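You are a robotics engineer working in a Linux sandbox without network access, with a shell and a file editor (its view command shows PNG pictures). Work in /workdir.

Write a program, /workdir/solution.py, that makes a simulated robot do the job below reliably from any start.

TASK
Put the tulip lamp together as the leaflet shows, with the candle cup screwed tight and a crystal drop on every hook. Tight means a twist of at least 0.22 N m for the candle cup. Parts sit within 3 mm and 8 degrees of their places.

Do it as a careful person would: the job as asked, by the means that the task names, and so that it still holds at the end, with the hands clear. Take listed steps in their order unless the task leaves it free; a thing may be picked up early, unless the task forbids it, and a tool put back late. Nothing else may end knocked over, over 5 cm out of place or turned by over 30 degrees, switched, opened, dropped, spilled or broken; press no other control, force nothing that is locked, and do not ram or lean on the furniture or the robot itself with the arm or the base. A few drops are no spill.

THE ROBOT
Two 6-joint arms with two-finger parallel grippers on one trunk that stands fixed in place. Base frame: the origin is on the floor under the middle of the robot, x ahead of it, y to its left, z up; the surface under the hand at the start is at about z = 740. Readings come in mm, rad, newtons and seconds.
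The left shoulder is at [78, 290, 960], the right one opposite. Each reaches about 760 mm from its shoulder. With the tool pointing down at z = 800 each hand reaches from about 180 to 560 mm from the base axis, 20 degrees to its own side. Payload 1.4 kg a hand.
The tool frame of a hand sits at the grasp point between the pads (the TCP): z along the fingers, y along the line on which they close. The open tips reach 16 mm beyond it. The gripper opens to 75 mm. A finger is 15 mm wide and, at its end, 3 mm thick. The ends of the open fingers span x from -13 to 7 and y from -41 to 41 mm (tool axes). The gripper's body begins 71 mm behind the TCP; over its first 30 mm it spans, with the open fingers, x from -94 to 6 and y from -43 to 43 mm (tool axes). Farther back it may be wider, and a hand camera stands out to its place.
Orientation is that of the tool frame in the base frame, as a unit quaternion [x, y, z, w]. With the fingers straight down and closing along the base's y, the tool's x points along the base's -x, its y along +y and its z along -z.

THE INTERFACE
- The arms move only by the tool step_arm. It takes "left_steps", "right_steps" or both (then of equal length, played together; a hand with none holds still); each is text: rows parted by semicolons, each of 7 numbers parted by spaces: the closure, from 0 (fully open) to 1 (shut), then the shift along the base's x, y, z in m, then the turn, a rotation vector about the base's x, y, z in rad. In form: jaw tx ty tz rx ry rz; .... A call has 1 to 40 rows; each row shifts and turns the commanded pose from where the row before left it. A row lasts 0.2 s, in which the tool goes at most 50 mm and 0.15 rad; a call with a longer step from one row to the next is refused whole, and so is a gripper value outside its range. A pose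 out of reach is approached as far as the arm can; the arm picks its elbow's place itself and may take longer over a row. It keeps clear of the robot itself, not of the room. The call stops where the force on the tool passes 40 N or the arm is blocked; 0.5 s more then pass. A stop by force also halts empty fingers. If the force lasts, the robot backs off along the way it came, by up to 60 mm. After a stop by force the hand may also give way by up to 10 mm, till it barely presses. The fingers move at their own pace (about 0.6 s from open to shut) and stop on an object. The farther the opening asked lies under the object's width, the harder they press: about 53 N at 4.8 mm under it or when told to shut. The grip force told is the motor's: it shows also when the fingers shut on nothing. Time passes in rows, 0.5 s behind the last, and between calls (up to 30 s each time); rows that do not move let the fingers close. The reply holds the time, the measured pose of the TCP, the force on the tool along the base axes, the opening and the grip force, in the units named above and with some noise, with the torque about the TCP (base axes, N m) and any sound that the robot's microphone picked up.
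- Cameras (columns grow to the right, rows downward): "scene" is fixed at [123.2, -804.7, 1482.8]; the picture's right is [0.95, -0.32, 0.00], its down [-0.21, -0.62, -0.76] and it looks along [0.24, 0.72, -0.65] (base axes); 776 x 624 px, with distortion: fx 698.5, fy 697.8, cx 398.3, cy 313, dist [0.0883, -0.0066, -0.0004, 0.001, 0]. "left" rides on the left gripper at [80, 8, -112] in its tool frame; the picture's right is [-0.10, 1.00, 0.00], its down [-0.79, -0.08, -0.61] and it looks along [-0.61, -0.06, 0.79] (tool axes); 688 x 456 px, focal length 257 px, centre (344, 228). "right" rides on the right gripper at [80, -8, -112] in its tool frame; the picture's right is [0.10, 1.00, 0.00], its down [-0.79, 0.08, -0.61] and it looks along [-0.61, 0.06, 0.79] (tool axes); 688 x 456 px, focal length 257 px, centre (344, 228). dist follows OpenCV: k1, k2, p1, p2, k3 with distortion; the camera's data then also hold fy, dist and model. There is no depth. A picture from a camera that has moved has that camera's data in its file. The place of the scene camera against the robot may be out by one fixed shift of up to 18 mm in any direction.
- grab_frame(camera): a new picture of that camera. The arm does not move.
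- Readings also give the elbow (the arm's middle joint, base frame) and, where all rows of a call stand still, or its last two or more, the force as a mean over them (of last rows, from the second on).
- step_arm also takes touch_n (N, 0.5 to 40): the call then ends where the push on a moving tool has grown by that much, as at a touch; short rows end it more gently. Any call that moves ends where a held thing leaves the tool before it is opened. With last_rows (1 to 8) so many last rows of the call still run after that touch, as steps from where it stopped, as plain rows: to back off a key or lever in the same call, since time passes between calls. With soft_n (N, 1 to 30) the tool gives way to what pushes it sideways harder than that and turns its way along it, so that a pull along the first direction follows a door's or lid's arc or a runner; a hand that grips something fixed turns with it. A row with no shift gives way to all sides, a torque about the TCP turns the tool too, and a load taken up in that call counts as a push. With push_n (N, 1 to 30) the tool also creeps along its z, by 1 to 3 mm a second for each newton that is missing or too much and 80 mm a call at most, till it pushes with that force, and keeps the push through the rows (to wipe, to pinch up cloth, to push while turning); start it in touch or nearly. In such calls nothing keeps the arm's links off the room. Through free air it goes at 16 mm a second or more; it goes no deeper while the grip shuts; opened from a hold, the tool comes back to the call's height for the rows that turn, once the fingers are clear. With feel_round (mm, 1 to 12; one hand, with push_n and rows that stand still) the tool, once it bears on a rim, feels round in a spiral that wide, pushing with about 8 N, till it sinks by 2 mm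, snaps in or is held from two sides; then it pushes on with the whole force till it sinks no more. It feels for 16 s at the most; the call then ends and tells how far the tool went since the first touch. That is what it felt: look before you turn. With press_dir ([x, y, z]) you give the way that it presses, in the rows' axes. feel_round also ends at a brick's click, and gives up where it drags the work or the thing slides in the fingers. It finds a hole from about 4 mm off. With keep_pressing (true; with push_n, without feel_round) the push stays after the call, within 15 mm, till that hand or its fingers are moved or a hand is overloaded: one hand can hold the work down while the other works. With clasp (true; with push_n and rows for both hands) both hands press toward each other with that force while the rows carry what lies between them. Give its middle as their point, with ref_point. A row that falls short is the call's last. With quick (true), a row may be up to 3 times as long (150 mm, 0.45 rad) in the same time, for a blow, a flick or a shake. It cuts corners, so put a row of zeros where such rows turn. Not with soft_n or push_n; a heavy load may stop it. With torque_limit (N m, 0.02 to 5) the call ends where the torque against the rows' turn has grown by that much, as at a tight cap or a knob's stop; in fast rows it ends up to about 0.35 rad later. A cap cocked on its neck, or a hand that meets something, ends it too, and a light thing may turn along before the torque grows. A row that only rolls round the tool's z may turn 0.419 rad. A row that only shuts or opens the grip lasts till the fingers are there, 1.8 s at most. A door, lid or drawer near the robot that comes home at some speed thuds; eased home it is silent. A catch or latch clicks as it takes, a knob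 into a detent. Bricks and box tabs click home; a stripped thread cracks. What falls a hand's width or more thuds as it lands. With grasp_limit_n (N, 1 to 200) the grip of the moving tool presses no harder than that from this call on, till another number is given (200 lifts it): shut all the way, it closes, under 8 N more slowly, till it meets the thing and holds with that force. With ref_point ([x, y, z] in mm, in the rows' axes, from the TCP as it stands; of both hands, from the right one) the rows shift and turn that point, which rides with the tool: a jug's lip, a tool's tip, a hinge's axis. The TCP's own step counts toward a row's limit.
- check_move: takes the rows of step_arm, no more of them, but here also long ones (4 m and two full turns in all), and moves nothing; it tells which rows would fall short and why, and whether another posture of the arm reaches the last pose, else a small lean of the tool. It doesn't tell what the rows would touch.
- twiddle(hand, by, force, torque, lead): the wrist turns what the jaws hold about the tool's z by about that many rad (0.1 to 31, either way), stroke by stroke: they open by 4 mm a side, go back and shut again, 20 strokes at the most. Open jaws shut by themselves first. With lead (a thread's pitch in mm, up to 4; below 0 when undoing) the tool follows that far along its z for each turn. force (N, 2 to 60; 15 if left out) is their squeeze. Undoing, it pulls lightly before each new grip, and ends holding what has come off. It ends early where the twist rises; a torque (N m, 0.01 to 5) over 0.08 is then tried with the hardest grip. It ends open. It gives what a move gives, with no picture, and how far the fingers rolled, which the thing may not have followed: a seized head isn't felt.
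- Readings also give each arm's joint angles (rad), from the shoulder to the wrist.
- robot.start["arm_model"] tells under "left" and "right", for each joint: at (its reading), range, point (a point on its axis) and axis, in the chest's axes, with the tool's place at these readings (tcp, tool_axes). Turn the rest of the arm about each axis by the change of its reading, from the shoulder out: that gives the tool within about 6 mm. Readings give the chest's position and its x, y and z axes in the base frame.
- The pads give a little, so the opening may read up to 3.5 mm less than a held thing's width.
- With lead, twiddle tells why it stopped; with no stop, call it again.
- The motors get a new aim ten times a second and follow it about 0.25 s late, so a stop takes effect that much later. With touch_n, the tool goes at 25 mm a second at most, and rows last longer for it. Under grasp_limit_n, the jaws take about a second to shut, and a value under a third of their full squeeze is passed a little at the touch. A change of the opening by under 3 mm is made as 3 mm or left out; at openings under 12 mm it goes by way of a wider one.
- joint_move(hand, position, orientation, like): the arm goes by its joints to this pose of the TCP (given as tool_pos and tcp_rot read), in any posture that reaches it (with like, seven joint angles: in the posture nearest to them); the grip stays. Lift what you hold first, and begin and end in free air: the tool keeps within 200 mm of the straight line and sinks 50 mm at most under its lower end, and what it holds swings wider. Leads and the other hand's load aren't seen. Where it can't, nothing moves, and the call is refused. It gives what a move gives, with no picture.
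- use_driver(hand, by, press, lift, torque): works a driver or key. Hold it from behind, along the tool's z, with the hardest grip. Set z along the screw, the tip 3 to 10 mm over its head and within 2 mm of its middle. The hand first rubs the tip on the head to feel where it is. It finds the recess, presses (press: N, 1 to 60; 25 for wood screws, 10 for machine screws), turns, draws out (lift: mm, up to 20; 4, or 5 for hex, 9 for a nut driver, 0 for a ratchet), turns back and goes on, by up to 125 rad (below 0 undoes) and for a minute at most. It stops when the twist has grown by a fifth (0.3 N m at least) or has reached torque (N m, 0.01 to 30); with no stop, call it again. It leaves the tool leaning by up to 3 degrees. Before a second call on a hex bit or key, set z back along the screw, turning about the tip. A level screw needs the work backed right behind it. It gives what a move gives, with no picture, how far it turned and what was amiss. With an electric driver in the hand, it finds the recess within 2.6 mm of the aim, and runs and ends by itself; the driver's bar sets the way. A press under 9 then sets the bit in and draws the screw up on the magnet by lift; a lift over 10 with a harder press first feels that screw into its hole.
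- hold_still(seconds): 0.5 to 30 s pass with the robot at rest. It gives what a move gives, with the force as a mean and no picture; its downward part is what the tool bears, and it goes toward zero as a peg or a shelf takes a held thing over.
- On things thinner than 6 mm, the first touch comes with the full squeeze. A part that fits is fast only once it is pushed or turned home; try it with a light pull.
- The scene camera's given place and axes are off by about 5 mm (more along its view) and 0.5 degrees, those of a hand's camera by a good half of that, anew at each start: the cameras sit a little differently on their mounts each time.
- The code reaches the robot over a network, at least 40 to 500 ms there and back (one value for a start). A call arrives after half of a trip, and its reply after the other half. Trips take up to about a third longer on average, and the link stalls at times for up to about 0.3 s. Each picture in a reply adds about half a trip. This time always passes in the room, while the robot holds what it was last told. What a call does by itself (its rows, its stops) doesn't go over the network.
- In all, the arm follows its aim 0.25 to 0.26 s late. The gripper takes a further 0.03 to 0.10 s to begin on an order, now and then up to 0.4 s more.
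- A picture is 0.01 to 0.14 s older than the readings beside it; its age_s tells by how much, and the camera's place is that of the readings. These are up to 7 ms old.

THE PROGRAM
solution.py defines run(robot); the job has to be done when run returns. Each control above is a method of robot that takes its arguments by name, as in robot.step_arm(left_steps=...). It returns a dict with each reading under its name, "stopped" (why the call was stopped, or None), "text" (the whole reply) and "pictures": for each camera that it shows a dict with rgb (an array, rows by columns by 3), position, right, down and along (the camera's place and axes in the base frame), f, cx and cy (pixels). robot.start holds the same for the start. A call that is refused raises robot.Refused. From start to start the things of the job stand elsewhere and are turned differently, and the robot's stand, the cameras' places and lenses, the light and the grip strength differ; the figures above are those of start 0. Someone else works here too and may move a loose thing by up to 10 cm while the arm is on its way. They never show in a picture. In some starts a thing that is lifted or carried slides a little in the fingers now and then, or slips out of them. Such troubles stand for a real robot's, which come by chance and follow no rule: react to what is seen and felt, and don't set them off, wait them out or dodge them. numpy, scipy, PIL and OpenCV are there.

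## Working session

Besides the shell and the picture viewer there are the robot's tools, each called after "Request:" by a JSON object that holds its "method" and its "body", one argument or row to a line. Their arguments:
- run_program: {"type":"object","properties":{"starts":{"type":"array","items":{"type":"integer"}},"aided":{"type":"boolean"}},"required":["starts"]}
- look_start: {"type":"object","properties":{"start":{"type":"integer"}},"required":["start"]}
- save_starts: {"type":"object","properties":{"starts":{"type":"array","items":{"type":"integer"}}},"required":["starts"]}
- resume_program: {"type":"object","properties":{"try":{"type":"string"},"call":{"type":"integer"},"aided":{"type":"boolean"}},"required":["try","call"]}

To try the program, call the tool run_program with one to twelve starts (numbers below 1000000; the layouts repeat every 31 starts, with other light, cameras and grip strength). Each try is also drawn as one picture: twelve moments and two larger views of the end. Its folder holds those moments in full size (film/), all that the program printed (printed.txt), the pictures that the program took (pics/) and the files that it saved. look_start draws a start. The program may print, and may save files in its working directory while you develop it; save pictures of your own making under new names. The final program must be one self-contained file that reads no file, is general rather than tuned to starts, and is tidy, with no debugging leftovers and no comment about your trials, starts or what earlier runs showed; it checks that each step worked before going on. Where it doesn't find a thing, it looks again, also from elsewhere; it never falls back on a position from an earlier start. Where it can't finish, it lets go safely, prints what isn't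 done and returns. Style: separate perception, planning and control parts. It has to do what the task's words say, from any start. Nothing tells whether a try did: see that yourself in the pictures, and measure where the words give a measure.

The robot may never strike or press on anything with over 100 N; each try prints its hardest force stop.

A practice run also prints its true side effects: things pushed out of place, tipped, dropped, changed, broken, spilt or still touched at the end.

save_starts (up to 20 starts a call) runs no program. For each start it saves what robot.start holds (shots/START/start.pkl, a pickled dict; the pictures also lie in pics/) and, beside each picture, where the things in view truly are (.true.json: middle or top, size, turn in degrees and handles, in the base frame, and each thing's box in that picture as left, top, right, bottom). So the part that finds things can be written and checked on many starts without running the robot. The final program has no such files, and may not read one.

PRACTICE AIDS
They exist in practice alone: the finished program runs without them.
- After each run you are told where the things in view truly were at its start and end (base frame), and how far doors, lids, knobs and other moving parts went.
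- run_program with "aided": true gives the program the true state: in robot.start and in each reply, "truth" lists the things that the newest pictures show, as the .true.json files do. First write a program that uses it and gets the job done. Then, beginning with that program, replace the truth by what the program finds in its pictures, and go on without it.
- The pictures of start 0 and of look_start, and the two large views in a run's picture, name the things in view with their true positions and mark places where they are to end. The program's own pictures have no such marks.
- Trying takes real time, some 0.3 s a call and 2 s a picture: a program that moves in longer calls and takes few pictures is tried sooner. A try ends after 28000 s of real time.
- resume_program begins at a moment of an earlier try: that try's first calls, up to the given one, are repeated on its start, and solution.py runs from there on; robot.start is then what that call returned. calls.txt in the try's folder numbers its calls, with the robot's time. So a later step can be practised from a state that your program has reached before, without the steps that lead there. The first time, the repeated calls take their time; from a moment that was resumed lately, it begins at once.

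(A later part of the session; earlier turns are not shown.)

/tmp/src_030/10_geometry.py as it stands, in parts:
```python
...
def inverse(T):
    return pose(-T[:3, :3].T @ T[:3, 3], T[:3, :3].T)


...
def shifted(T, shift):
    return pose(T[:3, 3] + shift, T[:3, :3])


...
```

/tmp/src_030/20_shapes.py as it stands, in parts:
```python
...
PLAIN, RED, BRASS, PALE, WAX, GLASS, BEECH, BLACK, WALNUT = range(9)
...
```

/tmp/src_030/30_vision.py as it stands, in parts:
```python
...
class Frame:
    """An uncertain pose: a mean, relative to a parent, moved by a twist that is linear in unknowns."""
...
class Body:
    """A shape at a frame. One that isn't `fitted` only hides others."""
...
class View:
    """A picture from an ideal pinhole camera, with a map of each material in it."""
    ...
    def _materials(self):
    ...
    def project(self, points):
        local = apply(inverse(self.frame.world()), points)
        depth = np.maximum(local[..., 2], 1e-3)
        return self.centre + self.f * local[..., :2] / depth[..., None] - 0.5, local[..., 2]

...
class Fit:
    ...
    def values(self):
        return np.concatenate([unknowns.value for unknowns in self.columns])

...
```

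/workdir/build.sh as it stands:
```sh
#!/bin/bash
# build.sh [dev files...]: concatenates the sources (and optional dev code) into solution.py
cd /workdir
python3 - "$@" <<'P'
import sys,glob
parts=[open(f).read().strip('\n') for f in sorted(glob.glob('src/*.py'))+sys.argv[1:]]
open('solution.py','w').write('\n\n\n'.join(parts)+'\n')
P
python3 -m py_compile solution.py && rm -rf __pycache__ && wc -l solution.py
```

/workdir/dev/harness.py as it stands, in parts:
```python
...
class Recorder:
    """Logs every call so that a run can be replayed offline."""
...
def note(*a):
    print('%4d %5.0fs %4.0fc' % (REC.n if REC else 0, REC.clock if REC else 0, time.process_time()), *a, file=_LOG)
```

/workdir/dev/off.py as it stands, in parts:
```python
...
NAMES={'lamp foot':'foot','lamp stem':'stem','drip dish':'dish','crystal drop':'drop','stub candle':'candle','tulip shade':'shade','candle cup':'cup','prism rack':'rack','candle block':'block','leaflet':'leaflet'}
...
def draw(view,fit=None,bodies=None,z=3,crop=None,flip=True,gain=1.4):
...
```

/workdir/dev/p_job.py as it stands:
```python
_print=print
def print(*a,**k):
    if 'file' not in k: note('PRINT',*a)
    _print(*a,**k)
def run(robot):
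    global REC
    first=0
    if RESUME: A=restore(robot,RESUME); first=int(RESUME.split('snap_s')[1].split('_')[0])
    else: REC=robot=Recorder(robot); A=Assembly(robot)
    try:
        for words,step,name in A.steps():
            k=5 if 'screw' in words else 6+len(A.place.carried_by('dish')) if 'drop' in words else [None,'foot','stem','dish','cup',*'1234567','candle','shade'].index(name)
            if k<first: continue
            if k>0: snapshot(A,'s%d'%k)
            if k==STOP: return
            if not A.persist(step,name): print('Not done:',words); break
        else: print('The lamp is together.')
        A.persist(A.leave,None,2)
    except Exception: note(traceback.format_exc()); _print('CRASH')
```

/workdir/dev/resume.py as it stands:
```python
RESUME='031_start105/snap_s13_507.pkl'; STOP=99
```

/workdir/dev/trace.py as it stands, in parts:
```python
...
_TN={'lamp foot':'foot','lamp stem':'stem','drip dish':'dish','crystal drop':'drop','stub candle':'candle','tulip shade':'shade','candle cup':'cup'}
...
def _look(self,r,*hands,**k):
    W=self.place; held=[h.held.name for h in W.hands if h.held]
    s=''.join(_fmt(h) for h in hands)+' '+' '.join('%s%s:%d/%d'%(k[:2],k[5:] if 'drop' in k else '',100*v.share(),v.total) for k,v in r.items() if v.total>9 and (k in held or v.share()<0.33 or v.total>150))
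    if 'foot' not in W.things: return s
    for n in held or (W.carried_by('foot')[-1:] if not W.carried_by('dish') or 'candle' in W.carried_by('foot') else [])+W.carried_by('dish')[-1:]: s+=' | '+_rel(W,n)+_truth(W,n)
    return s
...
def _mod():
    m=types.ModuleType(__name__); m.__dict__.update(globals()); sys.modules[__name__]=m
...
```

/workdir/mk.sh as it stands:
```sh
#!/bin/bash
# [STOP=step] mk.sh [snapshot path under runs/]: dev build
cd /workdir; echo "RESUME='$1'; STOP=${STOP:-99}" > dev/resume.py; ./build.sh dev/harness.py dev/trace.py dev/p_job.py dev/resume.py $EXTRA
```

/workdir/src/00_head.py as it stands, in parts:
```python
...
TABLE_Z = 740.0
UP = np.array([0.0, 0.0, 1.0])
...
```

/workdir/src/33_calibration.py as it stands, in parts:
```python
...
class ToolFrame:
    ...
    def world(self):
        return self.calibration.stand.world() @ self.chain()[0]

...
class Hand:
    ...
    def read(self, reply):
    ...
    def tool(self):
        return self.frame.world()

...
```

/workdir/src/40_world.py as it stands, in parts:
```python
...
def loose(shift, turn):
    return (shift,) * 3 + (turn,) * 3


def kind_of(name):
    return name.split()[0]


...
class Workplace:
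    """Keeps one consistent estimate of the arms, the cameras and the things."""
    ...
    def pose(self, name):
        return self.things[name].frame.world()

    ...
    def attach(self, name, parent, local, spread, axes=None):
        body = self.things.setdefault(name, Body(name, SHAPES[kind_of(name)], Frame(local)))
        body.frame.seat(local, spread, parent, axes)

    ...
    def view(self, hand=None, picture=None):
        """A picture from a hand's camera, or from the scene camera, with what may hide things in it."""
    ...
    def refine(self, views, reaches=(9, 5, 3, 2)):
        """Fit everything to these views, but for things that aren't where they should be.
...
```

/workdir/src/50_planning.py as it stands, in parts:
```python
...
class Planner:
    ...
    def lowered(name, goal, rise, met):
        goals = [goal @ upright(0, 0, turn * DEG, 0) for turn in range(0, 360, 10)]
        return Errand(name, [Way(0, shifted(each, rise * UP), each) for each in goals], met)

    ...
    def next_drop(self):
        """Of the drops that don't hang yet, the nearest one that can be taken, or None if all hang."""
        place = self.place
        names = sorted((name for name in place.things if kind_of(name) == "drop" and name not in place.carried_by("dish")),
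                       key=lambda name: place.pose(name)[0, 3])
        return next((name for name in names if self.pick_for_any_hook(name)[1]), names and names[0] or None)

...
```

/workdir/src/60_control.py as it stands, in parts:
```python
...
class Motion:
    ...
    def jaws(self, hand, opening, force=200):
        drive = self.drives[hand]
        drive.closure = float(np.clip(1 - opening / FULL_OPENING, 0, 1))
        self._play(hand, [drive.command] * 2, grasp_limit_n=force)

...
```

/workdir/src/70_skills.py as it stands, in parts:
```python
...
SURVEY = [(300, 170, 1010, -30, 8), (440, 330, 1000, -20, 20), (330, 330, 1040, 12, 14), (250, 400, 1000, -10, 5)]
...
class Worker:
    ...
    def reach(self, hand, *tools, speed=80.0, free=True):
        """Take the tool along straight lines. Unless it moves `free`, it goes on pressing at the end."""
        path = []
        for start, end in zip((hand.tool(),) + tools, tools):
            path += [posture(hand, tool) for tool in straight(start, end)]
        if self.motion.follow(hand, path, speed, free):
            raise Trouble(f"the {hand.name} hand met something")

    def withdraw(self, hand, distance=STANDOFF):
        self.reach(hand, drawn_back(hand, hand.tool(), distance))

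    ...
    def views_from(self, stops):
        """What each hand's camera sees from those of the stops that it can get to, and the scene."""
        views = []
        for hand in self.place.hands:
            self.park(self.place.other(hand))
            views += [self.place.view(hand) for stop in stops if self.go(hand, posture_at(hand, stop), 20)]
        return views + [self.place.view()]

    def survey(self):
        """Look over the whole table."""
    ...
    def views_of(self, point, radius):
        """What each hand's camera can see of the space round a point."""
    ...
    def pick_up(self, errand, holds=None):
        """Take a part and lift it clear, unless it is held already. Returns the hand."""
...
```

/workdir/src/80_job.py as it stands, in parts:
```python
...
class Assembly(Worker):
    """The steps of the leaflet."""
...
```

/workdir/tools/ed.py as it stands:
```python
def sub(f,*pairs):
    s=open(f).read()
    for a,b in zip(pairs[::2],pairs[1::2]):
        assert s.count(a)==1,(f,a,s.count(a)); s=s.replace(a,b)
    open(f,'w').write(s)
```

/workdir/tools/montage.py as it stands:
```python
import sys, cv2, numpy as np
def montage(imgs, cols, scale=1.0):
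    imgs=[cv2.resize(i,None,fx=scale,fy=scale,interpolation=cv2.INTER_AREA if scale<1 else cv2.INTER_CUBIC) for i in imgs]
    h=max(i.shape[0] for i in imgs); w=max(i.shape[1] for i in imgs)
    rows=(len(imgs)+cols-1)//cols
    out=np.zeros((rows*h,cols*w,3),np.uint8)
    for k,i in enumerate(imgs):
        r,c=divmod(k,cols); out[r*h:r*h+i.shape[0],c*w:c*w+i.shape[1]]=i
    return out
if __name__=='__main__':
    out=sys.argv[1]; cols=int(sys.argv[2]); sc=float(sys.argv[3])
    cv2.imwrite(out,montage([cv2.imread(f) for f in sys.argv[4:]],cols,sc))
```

```bash
cd /workdir && sed -n 1,175p src/30_vision.py; grep -n "^class \|^def \|    def \|^[A-Z]" src/20_shapes.py; sed -n '/^class Shape/,$p' src/20_shapes.py
```

```text
# ======================================================================
# Perception: fitting shapes to the edges in pictures
# ======================================================================

class Unknowns:
    """Some numbers to be estimated, scaled so that each is a priori within about 1 of zero."""

    def __init__(self, count):
        self.value = np.zeros(count)


class Belief:
    """A joint Gaussian over the unknowns that outlast a picture."""

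    def __init__(self):
        self.unknowns, self.covariance = [], np.zeros((0, 0))


class Frame:
    """An uncertain pose: a mean, relative to a parent, moved by a twist that is linear in unknowns."""

    def __init__(self, mean, spread=(0,) * 6, parent=None, axes=None):
        self.seat(mean, spread, parent, axes)

    def seat(self, mean, spread, parent=None, axes=None):
        """Begin anew from this mean. The spread is of shifts and turns in `axes`, else in its own."""
        self.mean, self.parent = mean, parent
        self.basis = np.diag(np.asarray(spread, float))[:, np.flatnonzero(spread)]
        if axes is not None:
            self.basis = adjoint(inverse(mean) @ axes) @ self.basis
        self.unknowns = Unknowns(self.basis.shape[1])

    def local(self):
        twist = self.basis @ self.unknowns.value
        return self.mean @ pose(twist[:3], rotation(twist[3:]))

    def world(self):
        return self.local() if self.parent is None else self.parent.world() @ self.local()

    def all_unknowns(self):
        return [self.unknowns] + (self.parent.all_unknowns() if self.parent else [])

    def jacobian(self, columns, count):
        """How the unknowns move the frame, as twists about the origin of the base."""
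        J = np.zeros((6, count)) if self.parent is None else self.parent.jacobian(columns, count)
        T = self.world()
        R = T[:3, :3] @ self.local()[:3, :3].T @ self.mean[:3, :3]
        J[:, columns[self.unknowns]] += adjoint(pose(T[:3, 3], R)) @ self.basis
        return J


class Body:
    """A shape at a frame. One that isn't `fitted` only hides others."""

    def __init__(self, name, shape, frame, fitted=True):
        self.name, self.shape, self.frame, self.fitted = name, shape, frame, fitted


def ramp(x, low, high):
    return np.clip((x - low) / (high - low), 0, 1)


def camera_pose(picture):
    axes = np.transpose([picture["right"], picture["down"], picture["along"]])
    return pose(picture["position"], nearest_rotation(axes))


class View:
    """A picture from an ideal pinhole camera, with a map of each material in it."""

    def __init__(self, picture, frame=None):
        rgb = picture["rgb"]
        self.f, self.centre = picture["f"], np.array([picture["cx"], picture["cy"]])
        if picture.get("dist") is not None:
            given = np.array([[self.f, 0, picture["cx"]], [0, picture.get("fy", self.f), picture["cy"]], [0, 0, 1]])
            ideal = np.array([[self.f, 0, picture["cx"]], [0, self.f, picture["cy"]], [0, 0, 1]])
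            rgb = cv2.undistort(rgb, given, np.asarray(picture["dist"], float), None, ideal)
        self.frame = frame or Frame(camera_pose(picture))
        self.rgb = cv2.GaussianBlur(rgb.astype(np.float32), (0, 0), 0.6)
        self.corner = np.array(rgb.shape[1::-1]) - 1
        self.maps = self._materials()
        self.screens = []

    def _materials(self):
        smooth = cv2.GaussianBlur(self.rgb, (0, 0), 0.5) + 4
        light = smooth.mean(2)
        u, v = np.log(smooth[..., 0] / smooth[..., 1]), np.log(smooth[..., 1] / smooth[..., 2])
        table = (u > 0.24) & (u < 0.6) & (np.abs(v - 1.1 * u) < 0.15) & (light > 20)
        table_light = np.median(light[table]) if table.sum() > 2000 else 60.0
        maps = np.zeros((WALNUT + 1,) + light.shape, np.float32)
        maps[WALNUT] = table
        maps[RED] = ramp(u - v, 0.15, 0.6)
        maps[BRASS] = ramp(v - 1.15 * u, 0.08, 0.4)
        maps[PALE] = ramp(u + v, 0.62, 0.3) * ramp(light / table_light, 0.6, 1.0)
        maps[WAX] = ramp(2 * u - v, 0.25, 0.13) * ramp(v, 0.45, 0.3) * ramp(light / table_light, 0.45, 0.9)
        maps[GLASS] = ramp(u + v, 0.55, 0.15)
        maps[BEECH] = ramp(light / table_light, 0.7, 1.7) * ramp(u + v, 0.4, 0.55) * ramp(np.abs(v - 1.3 * u), 0.3, 0.15)
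        maps[BLACK] = ramp(u + v, 0.5, 0.25) * ramp(light / table_light, 1.6, 1.1)
        return maps

    def project(self, points):
        local = apply(inverse(self.frame.world()), points)
        depth = np.maximum(local[..., 2], 1e-3)
        return self.centre + self.f * local[..., :2] / depth[..., None] - 0.5, local[..., 2]

    def ray(self, pixel):
        T = self.frame.world()
        return T[:3, 3], T[:3, :3] @ np.r_[(pixel + 0.5 - self.centre) / self.f, 1]

    def on_level(self, pixel, z):
        eye, ray = self.ray(pixel)
        return eye + ray * (z - eye[2]) / min(ray[2], -1e-3)

    def visible_outline(self, body, others, spacing=3.0):
        """The part of a body's outline that shows, in its own frame, with pixels and normals."""
        T, eye = body.frame.world(), self.frame.world()[:3, 3]
        local_eye = apply(inverse(T), eye)
        scale = max(np.linalg.norm(local_eye - body.shape.middle), 80) / self.f
        lines = body.shape.outline(local_eye, spacing * scale)
        pixel, depth = self.project(apply(T, lines.point))
        lines = chosen(lines, (depth > 20) & (pixel > 3).all(1) & (pixel < self.corner - 3).all(1))
        world = apply(T, lines.point)
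        pixel, depth = self.project(world)
        tangent = unit(self.project(apply(T, lines.point + 0.01 * unit(lines.along)))[0] - pixel)
        normal = np.c_[tangent[:, 1], -tangent[:, 0]]
        outward = self.project(apply(T, lines.point + 0.01 * unit(lines.out)))[0] - pixel
        normal *= np.where((normal * outward).sum(1) < 0, -1, 1)[:, None]
        shows = ~body.shape.hides(local_eye, lines.point)
        for other in others + self.screens:
            if other is not body and shows.any():
                back = inverse(other.frame.world())
                shows[shows] = ~other.shape.hides(apply(back, eye), apply(back, world[shows]))
        return chosen(lines, shows), pixel[shows], normal[shows], (lines.radius * self.f / depth)[shows]

    def find_edges(self, lines, pixel, normal, half_width, reach):
        """Along each normal, the offset of the edge that best suits the materials, and its strength."""
        pad = 2 * int(np.ceil(half_width.max())) + 6
        steps = np.arange(-2 * reach - pad, 2 * reach + pad + 1) / 2
        track = pixel[:, None] + steps[:, None] * normal[:, None]
        sideways = np.c_[-normal[:, 1], normal[:, 0]][:, None]
        colour = np.mean([sample(self.rgb, track + k * sideways) for k in (-1, 0, 1)], axis=0)
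        maps = np.array([sample(m, track) for m in self.maps[:WALNUT]])
        rows = np.arange(len(pixel))
        inner, outer = maps[lines.inner, rows], maps[lines.outer, rows]
        slope = np.zeros_like(colour)
        slope[:, 1:-1] = colour[:, 2:] - colour[:, :-2]
        light = cv2.blur(colour.mean(2), (13, 1)) + 20

        def at(values, offset):
            index = np.arange(pad, len(steps) - pad) + np.reshape(offset, (-1, 1))
            return values[rows[:, None], index]
        wire = (half_width > 0)[:, None]
        w = np.maximum(np.round(2 * half_width), 2).astype(int)
        step = np.linalg.norm(at(slope, 0), axis=2)
        ridge = np.sqrt(np.maximum(-(at(slope, -w) * at(slope, w)).sum(2), 0))
        response = np.where(wire, ridge, step)
        change = np.maximum(at(inner, -4) - at(inner, 4), at(outer, 4) - at(outer, -4))
        blind = ((lines.inner == lines.outer) | (lines.inner == PLAIN))[:, None]
        suits = np.where(wire, at(inner, 0) - (at(inner, -w - 4) + at(inner, w + 4)) / 3, np.where(blind, 0.4, change))
        unsure = np.where(wire | (lines.inner == GLASS)[:, None], 1, np.minimum(at(inner, -4), at(inner, 4)))
        score = np.sqrt(np.minimum(response / at(light, 0), 0.5)) * (0.12 + 0.2 * unsure + np.maximum(suits, 0))
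        offsets = steps[pad:-pad]
        peaks = np.zeros(response.shape, bool)
        peaks[:, 1:-1] = (response[:, 1:-1] >= response[:, :-2]) & (response[:, 1:-1] > response[:, 2:])
        best = np.clip(np.argmax(peaks * score * np.exp(-0.7 * (offsets / reach) ** 2), 1), 1, len(offsets) - 2)
        a, b, c = (response[rows, best + k] for k in (-1, 0, 1))
        fine = np.clip(0.25 * (a - c) / np.minimum(a - 2 * b + c, -1e-6), -0.25, 0.25)
        return offsets[best] + fine, peaks[rows, best] * ramp(score[rows, best], 0.07, 0.25)


def sample(image, pixels):
    return cv2.remap(image, pixels.astype(np.float32), None, cv2.INTER_LINEAR, borderMode=cv2.BORDER_REPLICATE)


Match = namedtuple("Match", "view body point normal target strength")
5:PLAIN, RED, BRASS, PALE, WAX, GLASS, BEECH, BLACK, WALNUT = range(9)
9:Outline = namedtuple("Outline", "point along out inner outer radius")
12:def outline(point, along, out, inner, outer=PLAIN, radius=0.0):
18:def joined(outlines):
23:def chosen(lines, which):
27:def spread(lengths, spacing):
34:class Lathe:
41:    def __init__(self, rows):
49:    def outline(self, eye, spacing):
52:    def _flanks(self, eye, spacing):
62:        def mix(r, z):
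67:    def _circles(self, eye, spacing):
75:        def mix(r, z):
88:    def hides(self, eye, points):
105:    def distance(self, points):
115:    def cloud(self, spacing):
123:class Block:
126:    def __init__(self, corners, material=PLAIN):
137:    def _edge_points(self, spacing):
141:    def outline(self, eye, spacing):
148:    def hides(self, eye, points):
156:    def distance(self, points):
159:    def cloud(self, spacing):
163:def box(low, high, material=PLAIN):
168:def slab(section, half_width, material):
173:class Wires:
176:    def __init__(self, paths, radius, material):
182:    def _points(self, spacing):
186:    def outline(self, eye, spacing):
192:    def hides(self, eye, points):
195:    def distance(self, points):
200:    def cloud(self, spacing):
204:class Borders(Wires):
207:    def __init__(self, paths, outward, material):
211:    def outline(self, eye, spacing):
216:class Shape:
219:    def __init__(self, *pieces, spacing=12.0):
225:    def outline(self, eye, spacing):
228:    def hides(self, eye, points):
237:    def distance(self, points, within=60.0):
class Shape:
    """A rigid thing made of such pieces."""

    def __init__(self, *pieces, spacing=12.0):
        self.pieces = pieces
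        self.cloud = np.concatenate([piece.cloud(spacing) for piece in pieces])
        self.middle = (self.cloud.min(0) + self.cloud.max(0)) / 2
        self.size = np.linalg.norm(self.cloud - self.middle, axis=1).max() + spacing / 3

    def outline(self, eye, spacing):
        return joined(piece.outline(eye, spacing) for piece in self.pieces)

    def hides(self, eye, points):
        ray = points - eye
        share = np.clip(ray @ (self.middle - eye) / (ray * ray).sum(1), 0, 1)
        near = np.linalg.norm(eye + share[:, None] * ray - self.middle, axis=1) < self.size
        hidden = np.zeros(len(points), bool)
        if near.any():
            hidden[near] = np.any([piece.hides(eye, points[near]) for piece in self.pieces], axis=0)
        return hidden

    def distance(self, points, within=60.0):
        """Signed distances from the surface; those over `within` are only lower bounds."""
        gap = np.linalg.norm(points - self.middle, axis=1) - self.size
        near = gap < within
        if near.any():
            gap[near] = np.min([piece.distance(points[near]) for piece in self.pieces], axis=0)
        return gap
```

```bash
cd /workdir && cat dev/off.py | cut -c1-220; sed -n '/^class Hand/,$p' src/33_calibration.py; sed -n '/^class Support/,/^class Fit/p' src/30_vision.py
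```

```text
"offline helpers"
import glob,pickle,json,sys,time
for f in sorted(glob.glob('/workdir/src/*.py')): exec(compile(open(f).read(),f,'exec'))
sys.path.insert(0,'/workdir/tools'); sys.path.insert(0,'/workdir/dev')
from montage import montage
np.set_printoptions(precision=2,suppress=True,linewidth=200)
NAMES={'lamp foot':'foot','lamp stem':'stem','drip dish':'dish','crystal drop':'drop','stub candle':'candle','tulip shade':'shade','candle cup':'cup','prism rack':'rack','candle block':'block','leaflet':'leaflet'}
def truth_of(s):
    T={}
    for c in ('scene','left','right'):
        for t in json.load(open(f'/workdir/shots/{s%31}/pics/000_{c}.true.json'))['things']: T[(t['name'],tuple(t['centre']))]=t
    out=[]
    for t in T.values():
        n=NAMES[t['name']]; yaw=t['yaw']*DEG+(np.pi/2 if n in('rack','leaflet') else 0)
        out.append((n,upright(t['centre'][0],t['centre'][1],yaw,t['foot_top_z'][0])))
    return out
def draw(view,fit=None,bodies=None,z=3,crop=None,flip=True,gain=1.4):
    im=cv2.resize(np.clip(view.rgb[...,::-1]*gain,0,255).astype(np.uint8),None,fx=z,fy=z,interpolation=cv2.INTER_CUBIC)
    P=lambda p:(int(round((p[0]+.5)*z-.5)),int(round((p[1]+.5)*z-.5)))
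    if fit is not None:
        for m in fit.matches:
            if m.view is view:
                e,_,px,_=fit.residuals(m)
                for p,t,s,ee in zip(px,m.target,m.strength,e):
                    cv2.circle(im,P(p),1 if z>2 else 0,(0,255,0) if s>0.3 and abs(ee)<1.2 else (255,80,0),-1)
    for b in bodies or []:
        for p in view.visible_outline(b,bodies)[1]: cv2.circle(im,P(p),1 if z>2 else 0,(255,255,0),-1)
    if crop is not None:
        x,y,r=crop; im=cv2.getRectSubPix(im,(int(2*r*z),int(2*r*z)),(float(x*z),float(y*z)))
    return np.ascontiguousarray(im[::-1,::-1]) if flip else im
def tool_of(r,h): return pose(r[h+'_tool_pos'],Rotation.from_quat(r[h+'_tcp_rot']).as_matrix())
def load_calls(run):
    out=[]
    with open(f'{run}/calls.pkl','rb') as f:
        while True:
            try: out.append(pickle.load(f))
            except Exception: break
    files=[f for f in sorted(glob.glob(f'{run}/pics/*.png'),key=lambda f:int(f.split('/')[-1].split('_')[0])) if '/000_' not in f]
    for n,name,args,r in out[::-1]:
        for c,p in r.get('pictures',{}).items():
            p['file']=f'{run}/pics/000_{c}.png' if name=='start' else (files.pop() if files else None)
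    return out
def with_rgb(run,n,reply):
    r=dict(reply); r['pictures']={c:dict(p,rgb=cv2.imread(p['file'])[...,::-1].copy()) for c,p in reply['pictures'].items()}
    return r
def survey_views(run):
    C=load_calls(run); S=with_rgb(run,0,C[0][3]); H={h:Hand(h,S) for h in HANDS}; V=[]
    scene=Frame(camera_pose(S['pictures']['scene']),(12,12,12,.012,.012,.012))
    for n,name,args,r in C:
        if name in('start','grab_frame'):
            r=with_rgb(run,n,r)
            for c,p in r['pictures'].items():
                v=View(p,scene if c=='scene' else H[c].calibration.camera_frame(H[c].frame.parent)); v.name=f'{n}{c[0]}'
                v.screens=[b for h in H.values() for b in h.screens()+h.link_screens()]
                V.append(v)
        else:
            for h in H.values(): h.read(r)
    return H,V
class Replay:
    def __init__(s,run):
        s.run=run; s.C=load_calls(run); s.start=with_rgb(run,0,s.C[0][3])
def replay_survey(run,upto=999):
    R=Replay(run); W=Workplace(R); V=[]
    for n,name,args,r in R.C[:upto]:
        if name in('start','grab_frame'):
            for c,p in with_rgb(run,n,r)['pictures'].items():
                h={x.name:x for x in W.hands}.get(c); v=W.view(h,p); v.name=f'{n}{c[0]}'; V.append(v)
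                if h and n<8: W.gauge_camera(h,v)
        else:
            for h in W.hands: h.read(r)
    return W,V
def gauge_errors(W,s):
    T={k:t for k,t in truth_of(s) if k!='drop'}; ks=[k for k in Workplace.LANDMARKS if k in T and k in W.things]
    A=np.array([W.pose(k)[:2,3] for k in ks]); B=np.array([T[k][:2,3] for k in ks]); good=np.linalg.norm(A-B,axis=1)<40
    a,b=A[good]-A[good].mean(0),B[good]-B[good].mean(0); th=np.arctan2((a[:,0]*b[:,1]-a[:,1]*b[:,0]).sum(),(a*b).sum()); R=rotation(UP*th)[:2,:2]
    f=lambda p:R@(p-A[good].mean(0))+B[good].mean(0)
    return {k:(np.linalg.norm(f(W.pose(k)[:2,3])-T[k][:2,3]),(heading(W.pose(k)[:,0])+th-heading(T[k][:,0]))/DEG) for k in T if k in W.things},B[good].mean(0)-A[good].mean(0),th/DEG
def load_snap(path):
    import types
    m=types.ModuleType('<run_path>'); m.__dict__.update(globals()); sys.modules['<run_path>']=m
    return pickle.load(open(glob.glob('/workdir/runs/'+path+'*')[0],'rb'))
class Hand:
    """What is known of one arm now: its readings, its true pose and what it holds."""

    PLAY = np.array([0.6, 0.6, 0.6, 0.0025, 0.0025, 0.0025])    # what the calibration leaves open

    def __init__(self, name, start):
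        self.name = name
        self.side = 1 if name == "left" else -1
        self.kinematics = Kinematics(start["arm_model"][name], np.array(start["chest position"]))
        self.calibration = Calibration(self.kinematics, start["pictures"][name])
        self.frame = Frame(np.eye(4))
        self.held = self.hold = None
        self.q = self.opening = None
        self.read(start)

    def read(self, reply):
        angles, position, quaternion, elbow, self.opening = (
            reply[f"{self.name}_{key}"] for key in ("joint angles", "tool_pos", "tcp_rot", "elbow", "opening"))
        q = self.kinematics.posture(angles, position, quaternion, elbow)
        kept = 0.0 if self.q is None else np.exp(-np.abs(q - self.q).max() / 0.5)
        play = np.eye(4) if self.q is None else blend(np.eye(4), self.frame.parent.local(), kept)
        self.q = q
        self.frame.parent = Frame(play, self.PLAY, ToolFrame(self.calibration, q))

    def grips(self):
        """Whether the fingers stand as they should on the part that they were last sent to."""
        return max(self.hold.width - 5, 0.4) < self.opening < self.hold.width + 3

    def tool(self):
        return self.frame.world()

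    def tool_at(self, q):
        return self.calibration.true_tool(q) @ self.frame.parent.local()

    def posture_for(self, T):
        return self.calibration.reading_for(T @ inverse(self.frame.parent.local()))

    def point_jacobian(self, point):
        """How each joint moves a point that rides with the tool."""
        _, points, axes = self.kinematics.chain(self.calibration.true_joints(self.q))
        return np.cross(axes, point - points).T

    def base(self):
        return self.kinematics.points[0]

    def screens(self, opening=None):
        """The parts of the hand that may hide things from a camera."""
        fingers = finger_shape(round(self.opening if opening is None else opening), 3)
        return [Body(self.name, shape, self.frame.parent, fitted=False) for shape in (fingers, PALM)]

    def link_screens(self):
        solids = self.kinematics.link_solids(self.calibration.true_joints(self.q)) + [(STALK, self.tool())]
        return [Body(self.name, shape, Frame(T), fitted=False) for shape, T in solids]


class Support(namedtuple("Support", "found total")):
    """How many points of an outline lie on an edge, of how many in sight."""

    def share(self):
        return self.found / max(self.total, 1)

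    def sure(self):
        return self.found >= 12 and self.share() > 0.4

    def doubtful(self):
        return self.total >= 10 and self.share() < 0.25


class Fit:
```

```bash
cd /workdir && cat > dev/p_fall.py <<'E'
def _keep(A,tag,name,last,views,out):
    W=A.place
    V=[dict(rgb=np.clip(v.rgb,0,255).astype(np.uint8),f=v.f,centre=v.centre,T=v.frame.world(),screens=[(b.name,b.shape,b.frame.world()) for b in v.screens]) for v in views]
    _mod(); pickle.dump(dict(tag=tag,name=name,last=last,views=V,things={n:W.pose(n) for n in W.things},table=W.table,truth=TRUTH.copy()),out); out.flush()
TRUTH={}
def _view2(self,*a,f=Workplace.view,**k):
    v=f(self,*a,**k); t=REC.truth or []; t=t.get('things',t) if isinstance(t,dict) else t
    for x in t: TRUTH[(x['name'],)+(tuple(x['centre']) if 'drop' in x['name'] else ())]=x
    return v
Workplace.view=_view2
def run(robot):
    global REC
    REC=robot=Recorder(robot); A=Assembly(robot); W=A.place; out=open('falls.pkl','wb')
    dice=np.random.default_rng(int(abs(robot.start['left_tool_pos'][1])*1000))
    try:
        A.survey()
        for name in ('drop','drop','drop','candle','stem','cup','dish','shade'):
            try:
                if name=='drop': name=A.planner.next_drop()
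                T=W.pose(name)
                hand=A.pick_up(A.planner.lowered(name,T,30,['table','rack']))
                up=dice.choice([3,10,25,60]); side=dice.uniform(-1,1,3)*(1,1,0)*up*0.5
                A.reach(hand,shifted(hand.tool(),up*UP),shifted(hand.tool(),up*UP+side))
                last=W.pose(name); hand.held=None; del W.things[name]
                A.motion.jaws(hand,hand.opening+8); TRUTH.clear()
                A.withdraw(hand,30)
                views=A.views_of(np.r_[last[:2,3],TABLE_Z+50],70)+[W.view()]
                W.refine(views); _keep(A,'near',name,last,views,out)
                ts=[x for x in TRUTH.values() if _TN.get(x['name'])==kind_of(name) and (kind_of(name)!='drop' or x['tilt']>5 or np.linalg.norm(x['centre'][:2]-last[:2,3])<20)]
                _print(name,'from',last[:3,3].round(),'->',[(x['centre'],x['tilt'],x['yaw'],x['foot_top_z']) for x in ts])
            except Trouble as e: _print(name,e)
        TRUTH.clear(); views=A.views_from(SURVEY); W.refine(views); _keep(A,'all',None,None,views,out)
    except Exception: note(traceback.format_exc()); _print('CRASH')
E
EXTRA=dev/p_fall.py ./mk.sh
```

```text
2751 solution.py
```

Request:
{"method": "run_program", "body": {
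  "starts": [0,7,27,29],
  "aided": true
}}

```text
start 0: the program ran to its end; ended at 391 s after 149 calls; force stops 0; side effects: none; picture: runs/035_start0/film.png
truly, at the start (base frame, mm): lamp foot middle [500.0, 42.0, 816.0], turned -99.0 degrees; lamp stem middle [265.0, 216.0, 790.0], turned 54.0 degrees; drip dish middle [273.0, 32.0, 747.0], turned 25.0 degrees; crystal drop middle [390.0, -151.0, 782.0], turned -19.0 degrees; crystal drop middle [368.0, -218.0, 782.0], turned -19.0 degrees; crystal drop middle [345.0, -284.0, 782.0], turned -19.0 degrees; crystal drop middle [457.0, -174.0, 782.0], turned -19.0 degrees; crystal drop middle [434.0, -240.0, 782.0], turned -19.0 degrees; crystal drop middle [412.0, -306.0, 782.0], turned -19.0 degrees; stub candle middle [252.0, 338.0, 780.0], turned 146.0 degrees; tulip shade middle [543.0, 195.0, 801.0], turned -86.0 degrees; candle cup middle [420.0, 181.0, 760.0], turned -102.0 degrees; prism rack middle [401.0, -229.0, 754.0], turned -109.0 degrees; candle block middle [360.0, 340.0, 752.0], turned -90.0 degrees; leaflet middle [639.0, -342.0, 873.0], turned -91.0 degrees
truly, at the end (base frame, mm): lamp foot middle [500.0, 42.0, 816.0], turned -99.0 degrees; lamp stem middle [207.0, 137.0, 758.0], turned 172.0 degrees; drip dish middle [263.0, 43.0, 747.0], turned 25.0 degrees; crystal drop middle [392.0, -149.0, 782.0], turned -20.0 degrees; crystal drop middle [300.0, -158.0, 747.0], turned -139.0 degrees; crystal drop middle [339.0, -323.0, 775.0], turned 177.0 degrees; crystal drop middle [456.0, -173.0, 782.0], turned -19.0 degrees; crystal drop middle [433.0, -239.0, 782.0], turned -19.0 degrees; crystal drop middle [411.0, -305.0, 782.0], turned -19.0 degrees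; stub candle middle [265.0, 330.0, 780.0], turned 147.0 degrees; tulip shade middle [543.0, 195.0, 801.0], turned -86.0 degrees; candle cup middle [429.0, 190.0, 760.0], turned -102.0 degrees; candle block middle [360.0, 340.0, 752.0], turned -90.0 degrees; prism rack middle [400.0, -228.0, 754.0], turned -109.0 degrees
drop 6 from [ 365. -276.  838.] -> [([340.0, -324.0, 775.0], 90, 176.0, [765.0, 786.0])]
drop 5 from [ 343. -207.  838.] -> [([300.0, -158.0, 747.0], 90, -139.0, [737.0, 757.0]), ([339.0, -323.0, 775.0], 90, 176.0, [765.0, 786.0])]
drop 4 from [ 392. -143.  776.] -> [([392.0, -149.0, 782.0], 6, -20.0, [744.0, 820.0]), ([300.0, -158.0, 747.0], 90, -139.0, [737.0, 757.0]), ([339.0, -323.0, 775.0], 90, 177.0, [765.0, 786.0])]
candle from [266. 334. 830.] -> [([265.0, 330.0, 780.0], 0, 147.0, [740.0, 820.0])]
stem from [264. 214. 771.] -> [([256.0, 202.0, 790.0], 0, 39.0, [740.0, 840.0])]
cup from [430. 196. 793.] -> [([429.0, 190.0, 760.0], 0, -102.0, [740.0, 781.0])]
dish from [266.  48. 797.] -> [([263.0, 43.0, 747.0], 0, 25.0, [740.0, 754.0])]
CRASH

start 7: the program ran to its end; ended at 333 s after 148 calls; force stops 0; side effects: none; picture: runs/035_start7/film.png
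truly, at the start (base frame, mm): lamp foot middle [650.0, -17.0, 816.0], turned -24.0 degrees; lamp stem middle [627.0, 142.0, 790.0], turned 60.0 degrees; drip dish middle [437.0, -23.0, 747.0], turned -48.0 degrees; crystal drop middle [470.0, -192.0, 782.0], turned -15.0 degrees; crystal drop middle [451.0, -259.0, 782.0], turned -15.0 degrees; crystal drop middle [433.0, -327.0, 782.0], turned -15.0 degrees; crystal drop middle [537.0, -210.0, 782.0], turned -15.0 degrees; crystal drop middle [519.0, -278.0, 782.0], turned -15.0 degrees; crystal drop middle [500.0, -345.0, 782.0], turned -15.0 degrees; stub candle middle [565.0, 290.0, 780.0], turned 99.0 degrees; tulip shade middle [336.0, 252.0, 801.0], turned 8.0 degrees; candle cup middle [458.0, 201.0, 760.0], turned 23.0 degrees; prism rack middle [485.0, -269.0, 754.0], turned -105.0 degrees; candle block middle [460.0, 340.0, 752.0], turned -90.0 degrees
truly, at the end (base frame, mm): lamp foot middle [650.0, -17.0, 816.0], turned -24.0 degrees; lamp stem middle [537.0, 212.0, 758.0], turned 44.0 degrees; drip dish middle [466.0, -2.0, 747.0], turned -49.0 degrees; crystal drop middle [471.0, -190.0, 782.0], turned -13.0 degrees; crystal drop middle [454.0, -258.0, 782.0], turned -46.0 degrees; crystal drop middle [427.0, -327.0, 781.0], turned -39.0 degrees; crystal drop middle [537.0, -210.0, 782.0], turned -15.0 degrees; crystal drop middle [519.0, -278.0, 782.0], turned -15.0 degrees; crystal drop middle [500.0, -345.0, 782.0], turned -15.0 degrees; stub candle middle [565.0, 289.0, 780.0], turned 99.0 degrees; tulip shade middle [336.0, 252.0, 801.0], turned 8.0 degrees; candle cup middle [435.0, 244.0, 762.0], turned 58.0 degrees; prism rack middle [485.0, -269.0, 754.0], turned -105.0 degrees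; candle block middle [460.0, 340.0, 752.0], turned -90.0 degrees
drop 1 from [ 425. -328.  786.] -> [([427.0, -327.0, 781.0], 16, -39.0, [742.0, 820.0])]
drop 2 from [ 450. -258.  787.] -> [([454.0, -258.0, 782.0], 6, -46.0, [744.0, 820.0]), ([427.0, -327.0, 781.0], 16, -39.0, [742.0, 820.0])]
drop 3 from [ 463. -193.  778.] -> [([471.0, -190.0, 782.0], 5, -13.0, [744.0, 820.0]), ([454.0, -258.0, 782.0], 6, -46.0, [744.0, 820.0]), ([427.0, -327.0, 781.0], 16, -39.0, [742.0, 820.0])]
candle from [560. 287. 772.] -> [([565.0, 289.0, 780.0], 0, 99.0, [740.0, 820.0])]
stem from [615. 146. 776.] -> [([537.0, 212.0, 758.0], 96, 44.0, [727.0, 790.0])]
cup from [442. 210. 791.] -> [([435.0, 244.0, 762.0], 52, 58.0, [721.0, 803.0])]
dish from [453.  -7. 829.] -> [([466.0, -2.0, 747.0], 0, -49.0, [740.0, 754.0])]
CRASH

start 27: the program ran to its end; ended at 342 s after 141 calls; force stops 0; side effects: none; picture: runs/035_start27/film.png
truly, at the start (base frame, mm): lamp foot middle [483.0, 5.0, 816.0], turned 88.0 degrees; lamp stem middle [467.0, 171.0, 790.0], turned -31.0 degrees; drip dish middle [301.0, 69.0, 747.0], turned 39.0 degrees; crystal drop middle [480.0, -137.0, 782.0], turned -30.0 degrees; crystal drop middle [444.0, -197.0, 782.0], turned -30.0 degrees; crystal drop middle [409.0, -257.0, 782.0], turned -30.0 degrees; crystal drop middle [540.0, -172.0, 782.0], turned -30.0 degrees; crystal drop middle [505.0, -232.0, 782.0], turned -30.0 degrees; crystal drop middle [469.0, -293.0, 782.0], turned -30.0 degrees; stub candle middle [269.0, 395.0, 780.0], turned -68.0 degrees; tulip shade middle [645.0, 373.0, 801.0], turned 77.0 degrees; candle cup middle [353.0, 223.0, 760.0], turned 93.0 degrees; prism rack middle [475.0, -215.0,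 754.0], turned -120.0 degrees; candle block middle [410.0, 440.0, 752.0], turned -90.0 degrees
truly, at the end (base frame, mm): lamp foot middle [483.0, 5.0, 816.0], turned 88.0 degrees; lamp stem middle [389.0, 189.0, 758.0], turned 106.0 degrees; drip dish middle [288.0, 84.0, 747.0], turned 39.0 degrees; crystal drop middle [479.0, -136.0, 782.0], turned -31.0 degrees; crystal drop middle [439.0, -199.0, 781.0], turned -10.0 degrees; crystal drop middle [412.0, -256.0, 782.0], turned 12.0 degrees; crystal drop middle [539.0, -172.0, 782.0], turned -31.0 degrees; crystal drop middle [504.0, -229.0, 782.0], turned -34.0 degrees; crystal drop middle [513.0, -261.0, 775.0], turned 136.0 degrees; stub candle middle [268.0, 391.0, 780.0], turned -68.0 degrees; tulip shade middle [645.0, 373.0, 801.0], turned 77.0 degrees; candle cup middle [351.0, 226.0, 760.0], turned 97.0 degrees; candle block middle [410.0, 440.0, 752.0], turned -90.0 degrees; prism rack middle [473.0, -214.0, 754.0], turned -121.0 degrees
drop 6 from [ 409. -260.  795.] -> [([411.0, -259.0, 782.0], 8, 13.0, [744.0, 820.0])]
drop 5 from [ 438. -203.  806.] -> [([439.0, -199.0, 781.0], 16, -10.0, [742.0, 820.0]), ([412.0, -256.0, 782.0], 11, 12.0, [743.0, 820.0])]
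drop 3 from [ 474. -282.  797.] -> [([439.0, -199.0, 781.0], 16, -10.0, [742.0, 820.0]), ([412.0, -256.0, 782.0], 11, 12.0, [743.0, 820.0]), ([504.0, -229.0, 782.0], 9, -34.0, [744.0, 820.0]), ([513.0, -261.0, 775.0], 90, 136.0, [765.0, 785.0])]
candle from [267. 393. 780.] -> [([268.0, 391.0, 780.0], 0, -68.0, [740.0, 820.0])]
stem from [474. 149. 824.] -> [([392.0, 190.0, 758.0], 84, 99.0, [727.0, 790.0])]
cup from [350. 226. 767.] -> [([351.0, 226.0, 760.0], 0, 97.0, [740.0, 781.0])]
dish from [287.  84. 826.] -> [([288.0, 84.0, 747.0], 0, 39.0, [740.0, 754.0])]
CRASH

start 29: the program ran to its end; ended at 353 s after 132 calls; force stops 0; side effects: none; picture: runs/035_start29/film.png
truly, at the start (base frame, mm): lamp foot middle [591.0, -81.0, 816.0], turned 159.0 degrees; lamp stem middle [578.0, 398.0, 790.0], turned -115.0 degrees; drip dish middle [403.0, 59.0, 747.0], turned 129.0 degrees; crystal drop middle [454.0, -232.0, 782.0], turned 1.0 degrees; crystal drop middle [455.0, -302.0, 782.0], turned 1.0 degrees; crystal drop middle [456.0, -372.0, 782.0], turned 1.0 degrees; crystal drop middle [524.0, -231.0, 782.0], turned 1.0 degrees; crystal drop middle [525.0, -301.0, 782.0], turned 1.0 degrees; crystal drop middle [526.0, -371.0, 782.0], turned 1.0 degrees; stub candle middle [398.0, 269.0, 780.0], turned 61.0 degrees; tulip shade middle [605.0, 113.0, 801.0], turned -156.0 degrees; candle cup middle [479.0, 233.0, 760.0], turned -126.0 degrees; candle block middle [460.0, 340.0, 752.0], turned -90.0 degrees; prism rack middle [490.0, -302.0, 754.0], turned -89.0 degrees
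truly, at the end (base frame, mm): lamp foot middle [591.0, -81.0, 816.0], turned 159.0 degrees; lamp stem middle [647.0, 389.0, 758.0], turned -94.0 degrees; drip dish middle [405.0, 57.0, 747.0], turned 128.0 degrees; crystal drop middle [450.0, -229.0, 781.0], turned -18.0 degrees; crystal drop middle [416.0, -361.0, 747.0], turned 180.0 degrees; crystal drop middle [459.0, -376.0, 782.0], turned 0.0 degrees; crystal drop middle [524.0, -231.0, 782.0], turned 1.0 degrees; crystal drop middle [525.0, -301.0, 782.0], turned 1.0 degrees; crystal drop middle [526.0, -371.0, 782.0], turned 1.0 degrees; stub candle middle [338.0, 266.0, 750.0], turned 78.0 degrees; tulip shade middle [605.0, 113.0, 801.0], turned -156.0 degrees; candle cup middle [480.0, 256.0, 760.0], turned -129.0 degrees; candle block middle [460.0, 340.0, 752.0], turned -90.0 degrees; prism rack middle [490.0, -302.0, 754.0], turned -89.0 degrees
drop 3 from [ 439. -237.  786.] -> [([450.0, -229.0, 781.0], 17, -18.0, [743.0, 819.0])]
drop 2 from [ 432. -334.  837.] -> [([450.0, -229.0, 781.0], 17, -18.0, [743.0, 819.0]), ([416.0, -361.0, 747.0], 90, 180.0, [737.0, 758.0]), ([459.0, -376.0, 782.0], 13, 0.0, [743.0, 820.0])]
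drop 1 the drop 1 isn't where it was
candle from [377. 252. 828.] -> [([338.0, 266.0, 750.0], 90, 78.0, [738.0, 762.0])]
stem from [562. 392. 768.] -> [([647.0, 389.0, 758.0], 96, -94.0, [727.0, 790.0])]
cup from [472. 253. 830.] -> [([480.0, 256.0, 760.0], 0, -129.0, [740.0, 781.0])]
dish from [395.  53. 772.] -> [([405.0, 57.0, 747.0], 0, 128.0, [740.0, 754.0])]
CRASH
```

```bash
cd /workdir && tail -12 runs/035_start0/log.txt | cut -c1-200; ls -la runs/035_start*/falls.pkl
```

```text
           ~~~~~~~~~^^^^^^
  File "solution.py", line 2627, in g
    if after: note(' '*_depth[0]+name,after(self,r,*a,**k))
                                      ~~~~~^^^^^^^^^^^^^^^
  File "solution.py", line 2647, in _look
    for n in held or (W.carried_by('foot')[-1:] if not W.carried_by('dish') or 'candle' in W.carried_by('foot') else [])+W.carried_by('dish')[-1:]: s+=' | '+_rel(W,n)+_truth(W,n)
                                                       ~~~~~~~~~~~~^^^^^^^^
  File "solution.py", line 1200, in carried_by
    return [body.name for body in self.things.values() if body.frame.parent is self.things[name].frame]
                                                                               ~~~~~~~~~~~^^^^^^
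KeyError: 'dish'

-rw-r--r-- 1 agent agent 27089474 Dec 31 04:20 runs/035_start0/falls.pkl
-rw-r--r-- 1 agent agent 26121132 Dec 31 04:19 runs/035_start27/falls.pkl
-rw-r--r-- 1 agent agent 24028391 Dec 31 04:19 runs/035_start29/falls.pkl
-rw-r--r-- 1 agent agent 28032074 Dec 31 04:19 runs/035_start7/falls.pkl
```

```bash
cd /workdir && python3 - <<'E'
import sys; sys.path.insert(0,'tools')
from ed import sub
sub('dev/trace.py',"if 'foot' not in W.things: return s","if 'foot' not in W.things or 'dish' not in W.things: return s")
E
cat > dev/falls.py <<'E'
exec(open('/workdir/dev/off.py').read())
import types
def load_falls(run):
    m=types.ModuleType('<run_path>'); m.__dict__.update(globals()); sys.modules['<run_path>']=m
    out=[]
    with open(f'/workdir/runs/{run}/falls.pkl','rb') as f:
        while True:
            try: out.append(pickle.load(f))
            except EOFError: break
    return out
def views_in(rec):
    V=[]
    for d in rec['views']:
        v=View.__new__(View); v.f,v.centre,v.frame=d['f'],d['centre'],Frame(d['T']); v.rgb=d['rgb'].astype(np.float32)+0.5
        v.corner=np.array(v.rgb.shape[1::-1])-1; v.maps=v._materials(); v.screens=[Body(n,s,Frame(T),fitted=False) for n,s,T in d['screens']]; V.append(v)
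    return V
def place_in(rec):
    W=Workplace.__new__(Workplace); W.things={}; W.table=rec['table']; W.hands=[]
    for n,T in rec['things'].items():
        if 'drop' not in n: W.attach(n,None,T,loose(0,0))
    for n,T in rec['things'].items():
        if 'drop' in n: W.attach(n,W.things['rack'].frame,inverse(W.pose('rack'))@T,loose(0,0))
    return W
def true_ones(rec,kind):
    return [x for x in rec['truth'].values() if NAMES[x['name']]==kind]
E
cat > /tmp/a.py <<'E'
exec(open('/workdir/dev/falls.py').read())
ims=[]
for run,ks in (('035_start0',(0,1)),('035_start27',(2,)),('035_start29',(1,))):
    R=load_falls(run)
    for k in ks:
        r=R[k]; V=views_in(r); t=[x for x in true_ones(r,'drop') if x['tilt']>60]; t=t[0] if k!=1 or run!='035_start0' else [x for x in t if x['centre'][2]<750][0]
        for v in V:
            p=v.project(np.array(t['centre']))[0]
            im=draw(v,crop=(p[0],p[1],50),z=3,flip=v is not V[-1],gain=1.2)
            g=cv2.getRectSubPix(cv2.resize(np.uint8(v.maps[GLASS]*255),None,fx=3,fy=3),(300,300),(float(p[0]*3),float(p[1]*3)))
            if v is not V[-1]: g=g[::-1,::-1]
            ims+= [im,cv2.cvtColor(g,cv2.COLOR_GRAY2BGR)]
        ims+=[np.zeros_like(im)]*(-len(ims)%6)
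cv2.imwrite('/workdir/view/m.png',cv2.resize(np.vstack([np.hstack(ims[i:i+6]) for i in range(0,len(ims),6)]),None,fx=.8,fy=.8,interpolation=cv2.INTER_AREA))
E
python3 /tmp/a.py
```

```text
(no output)
```

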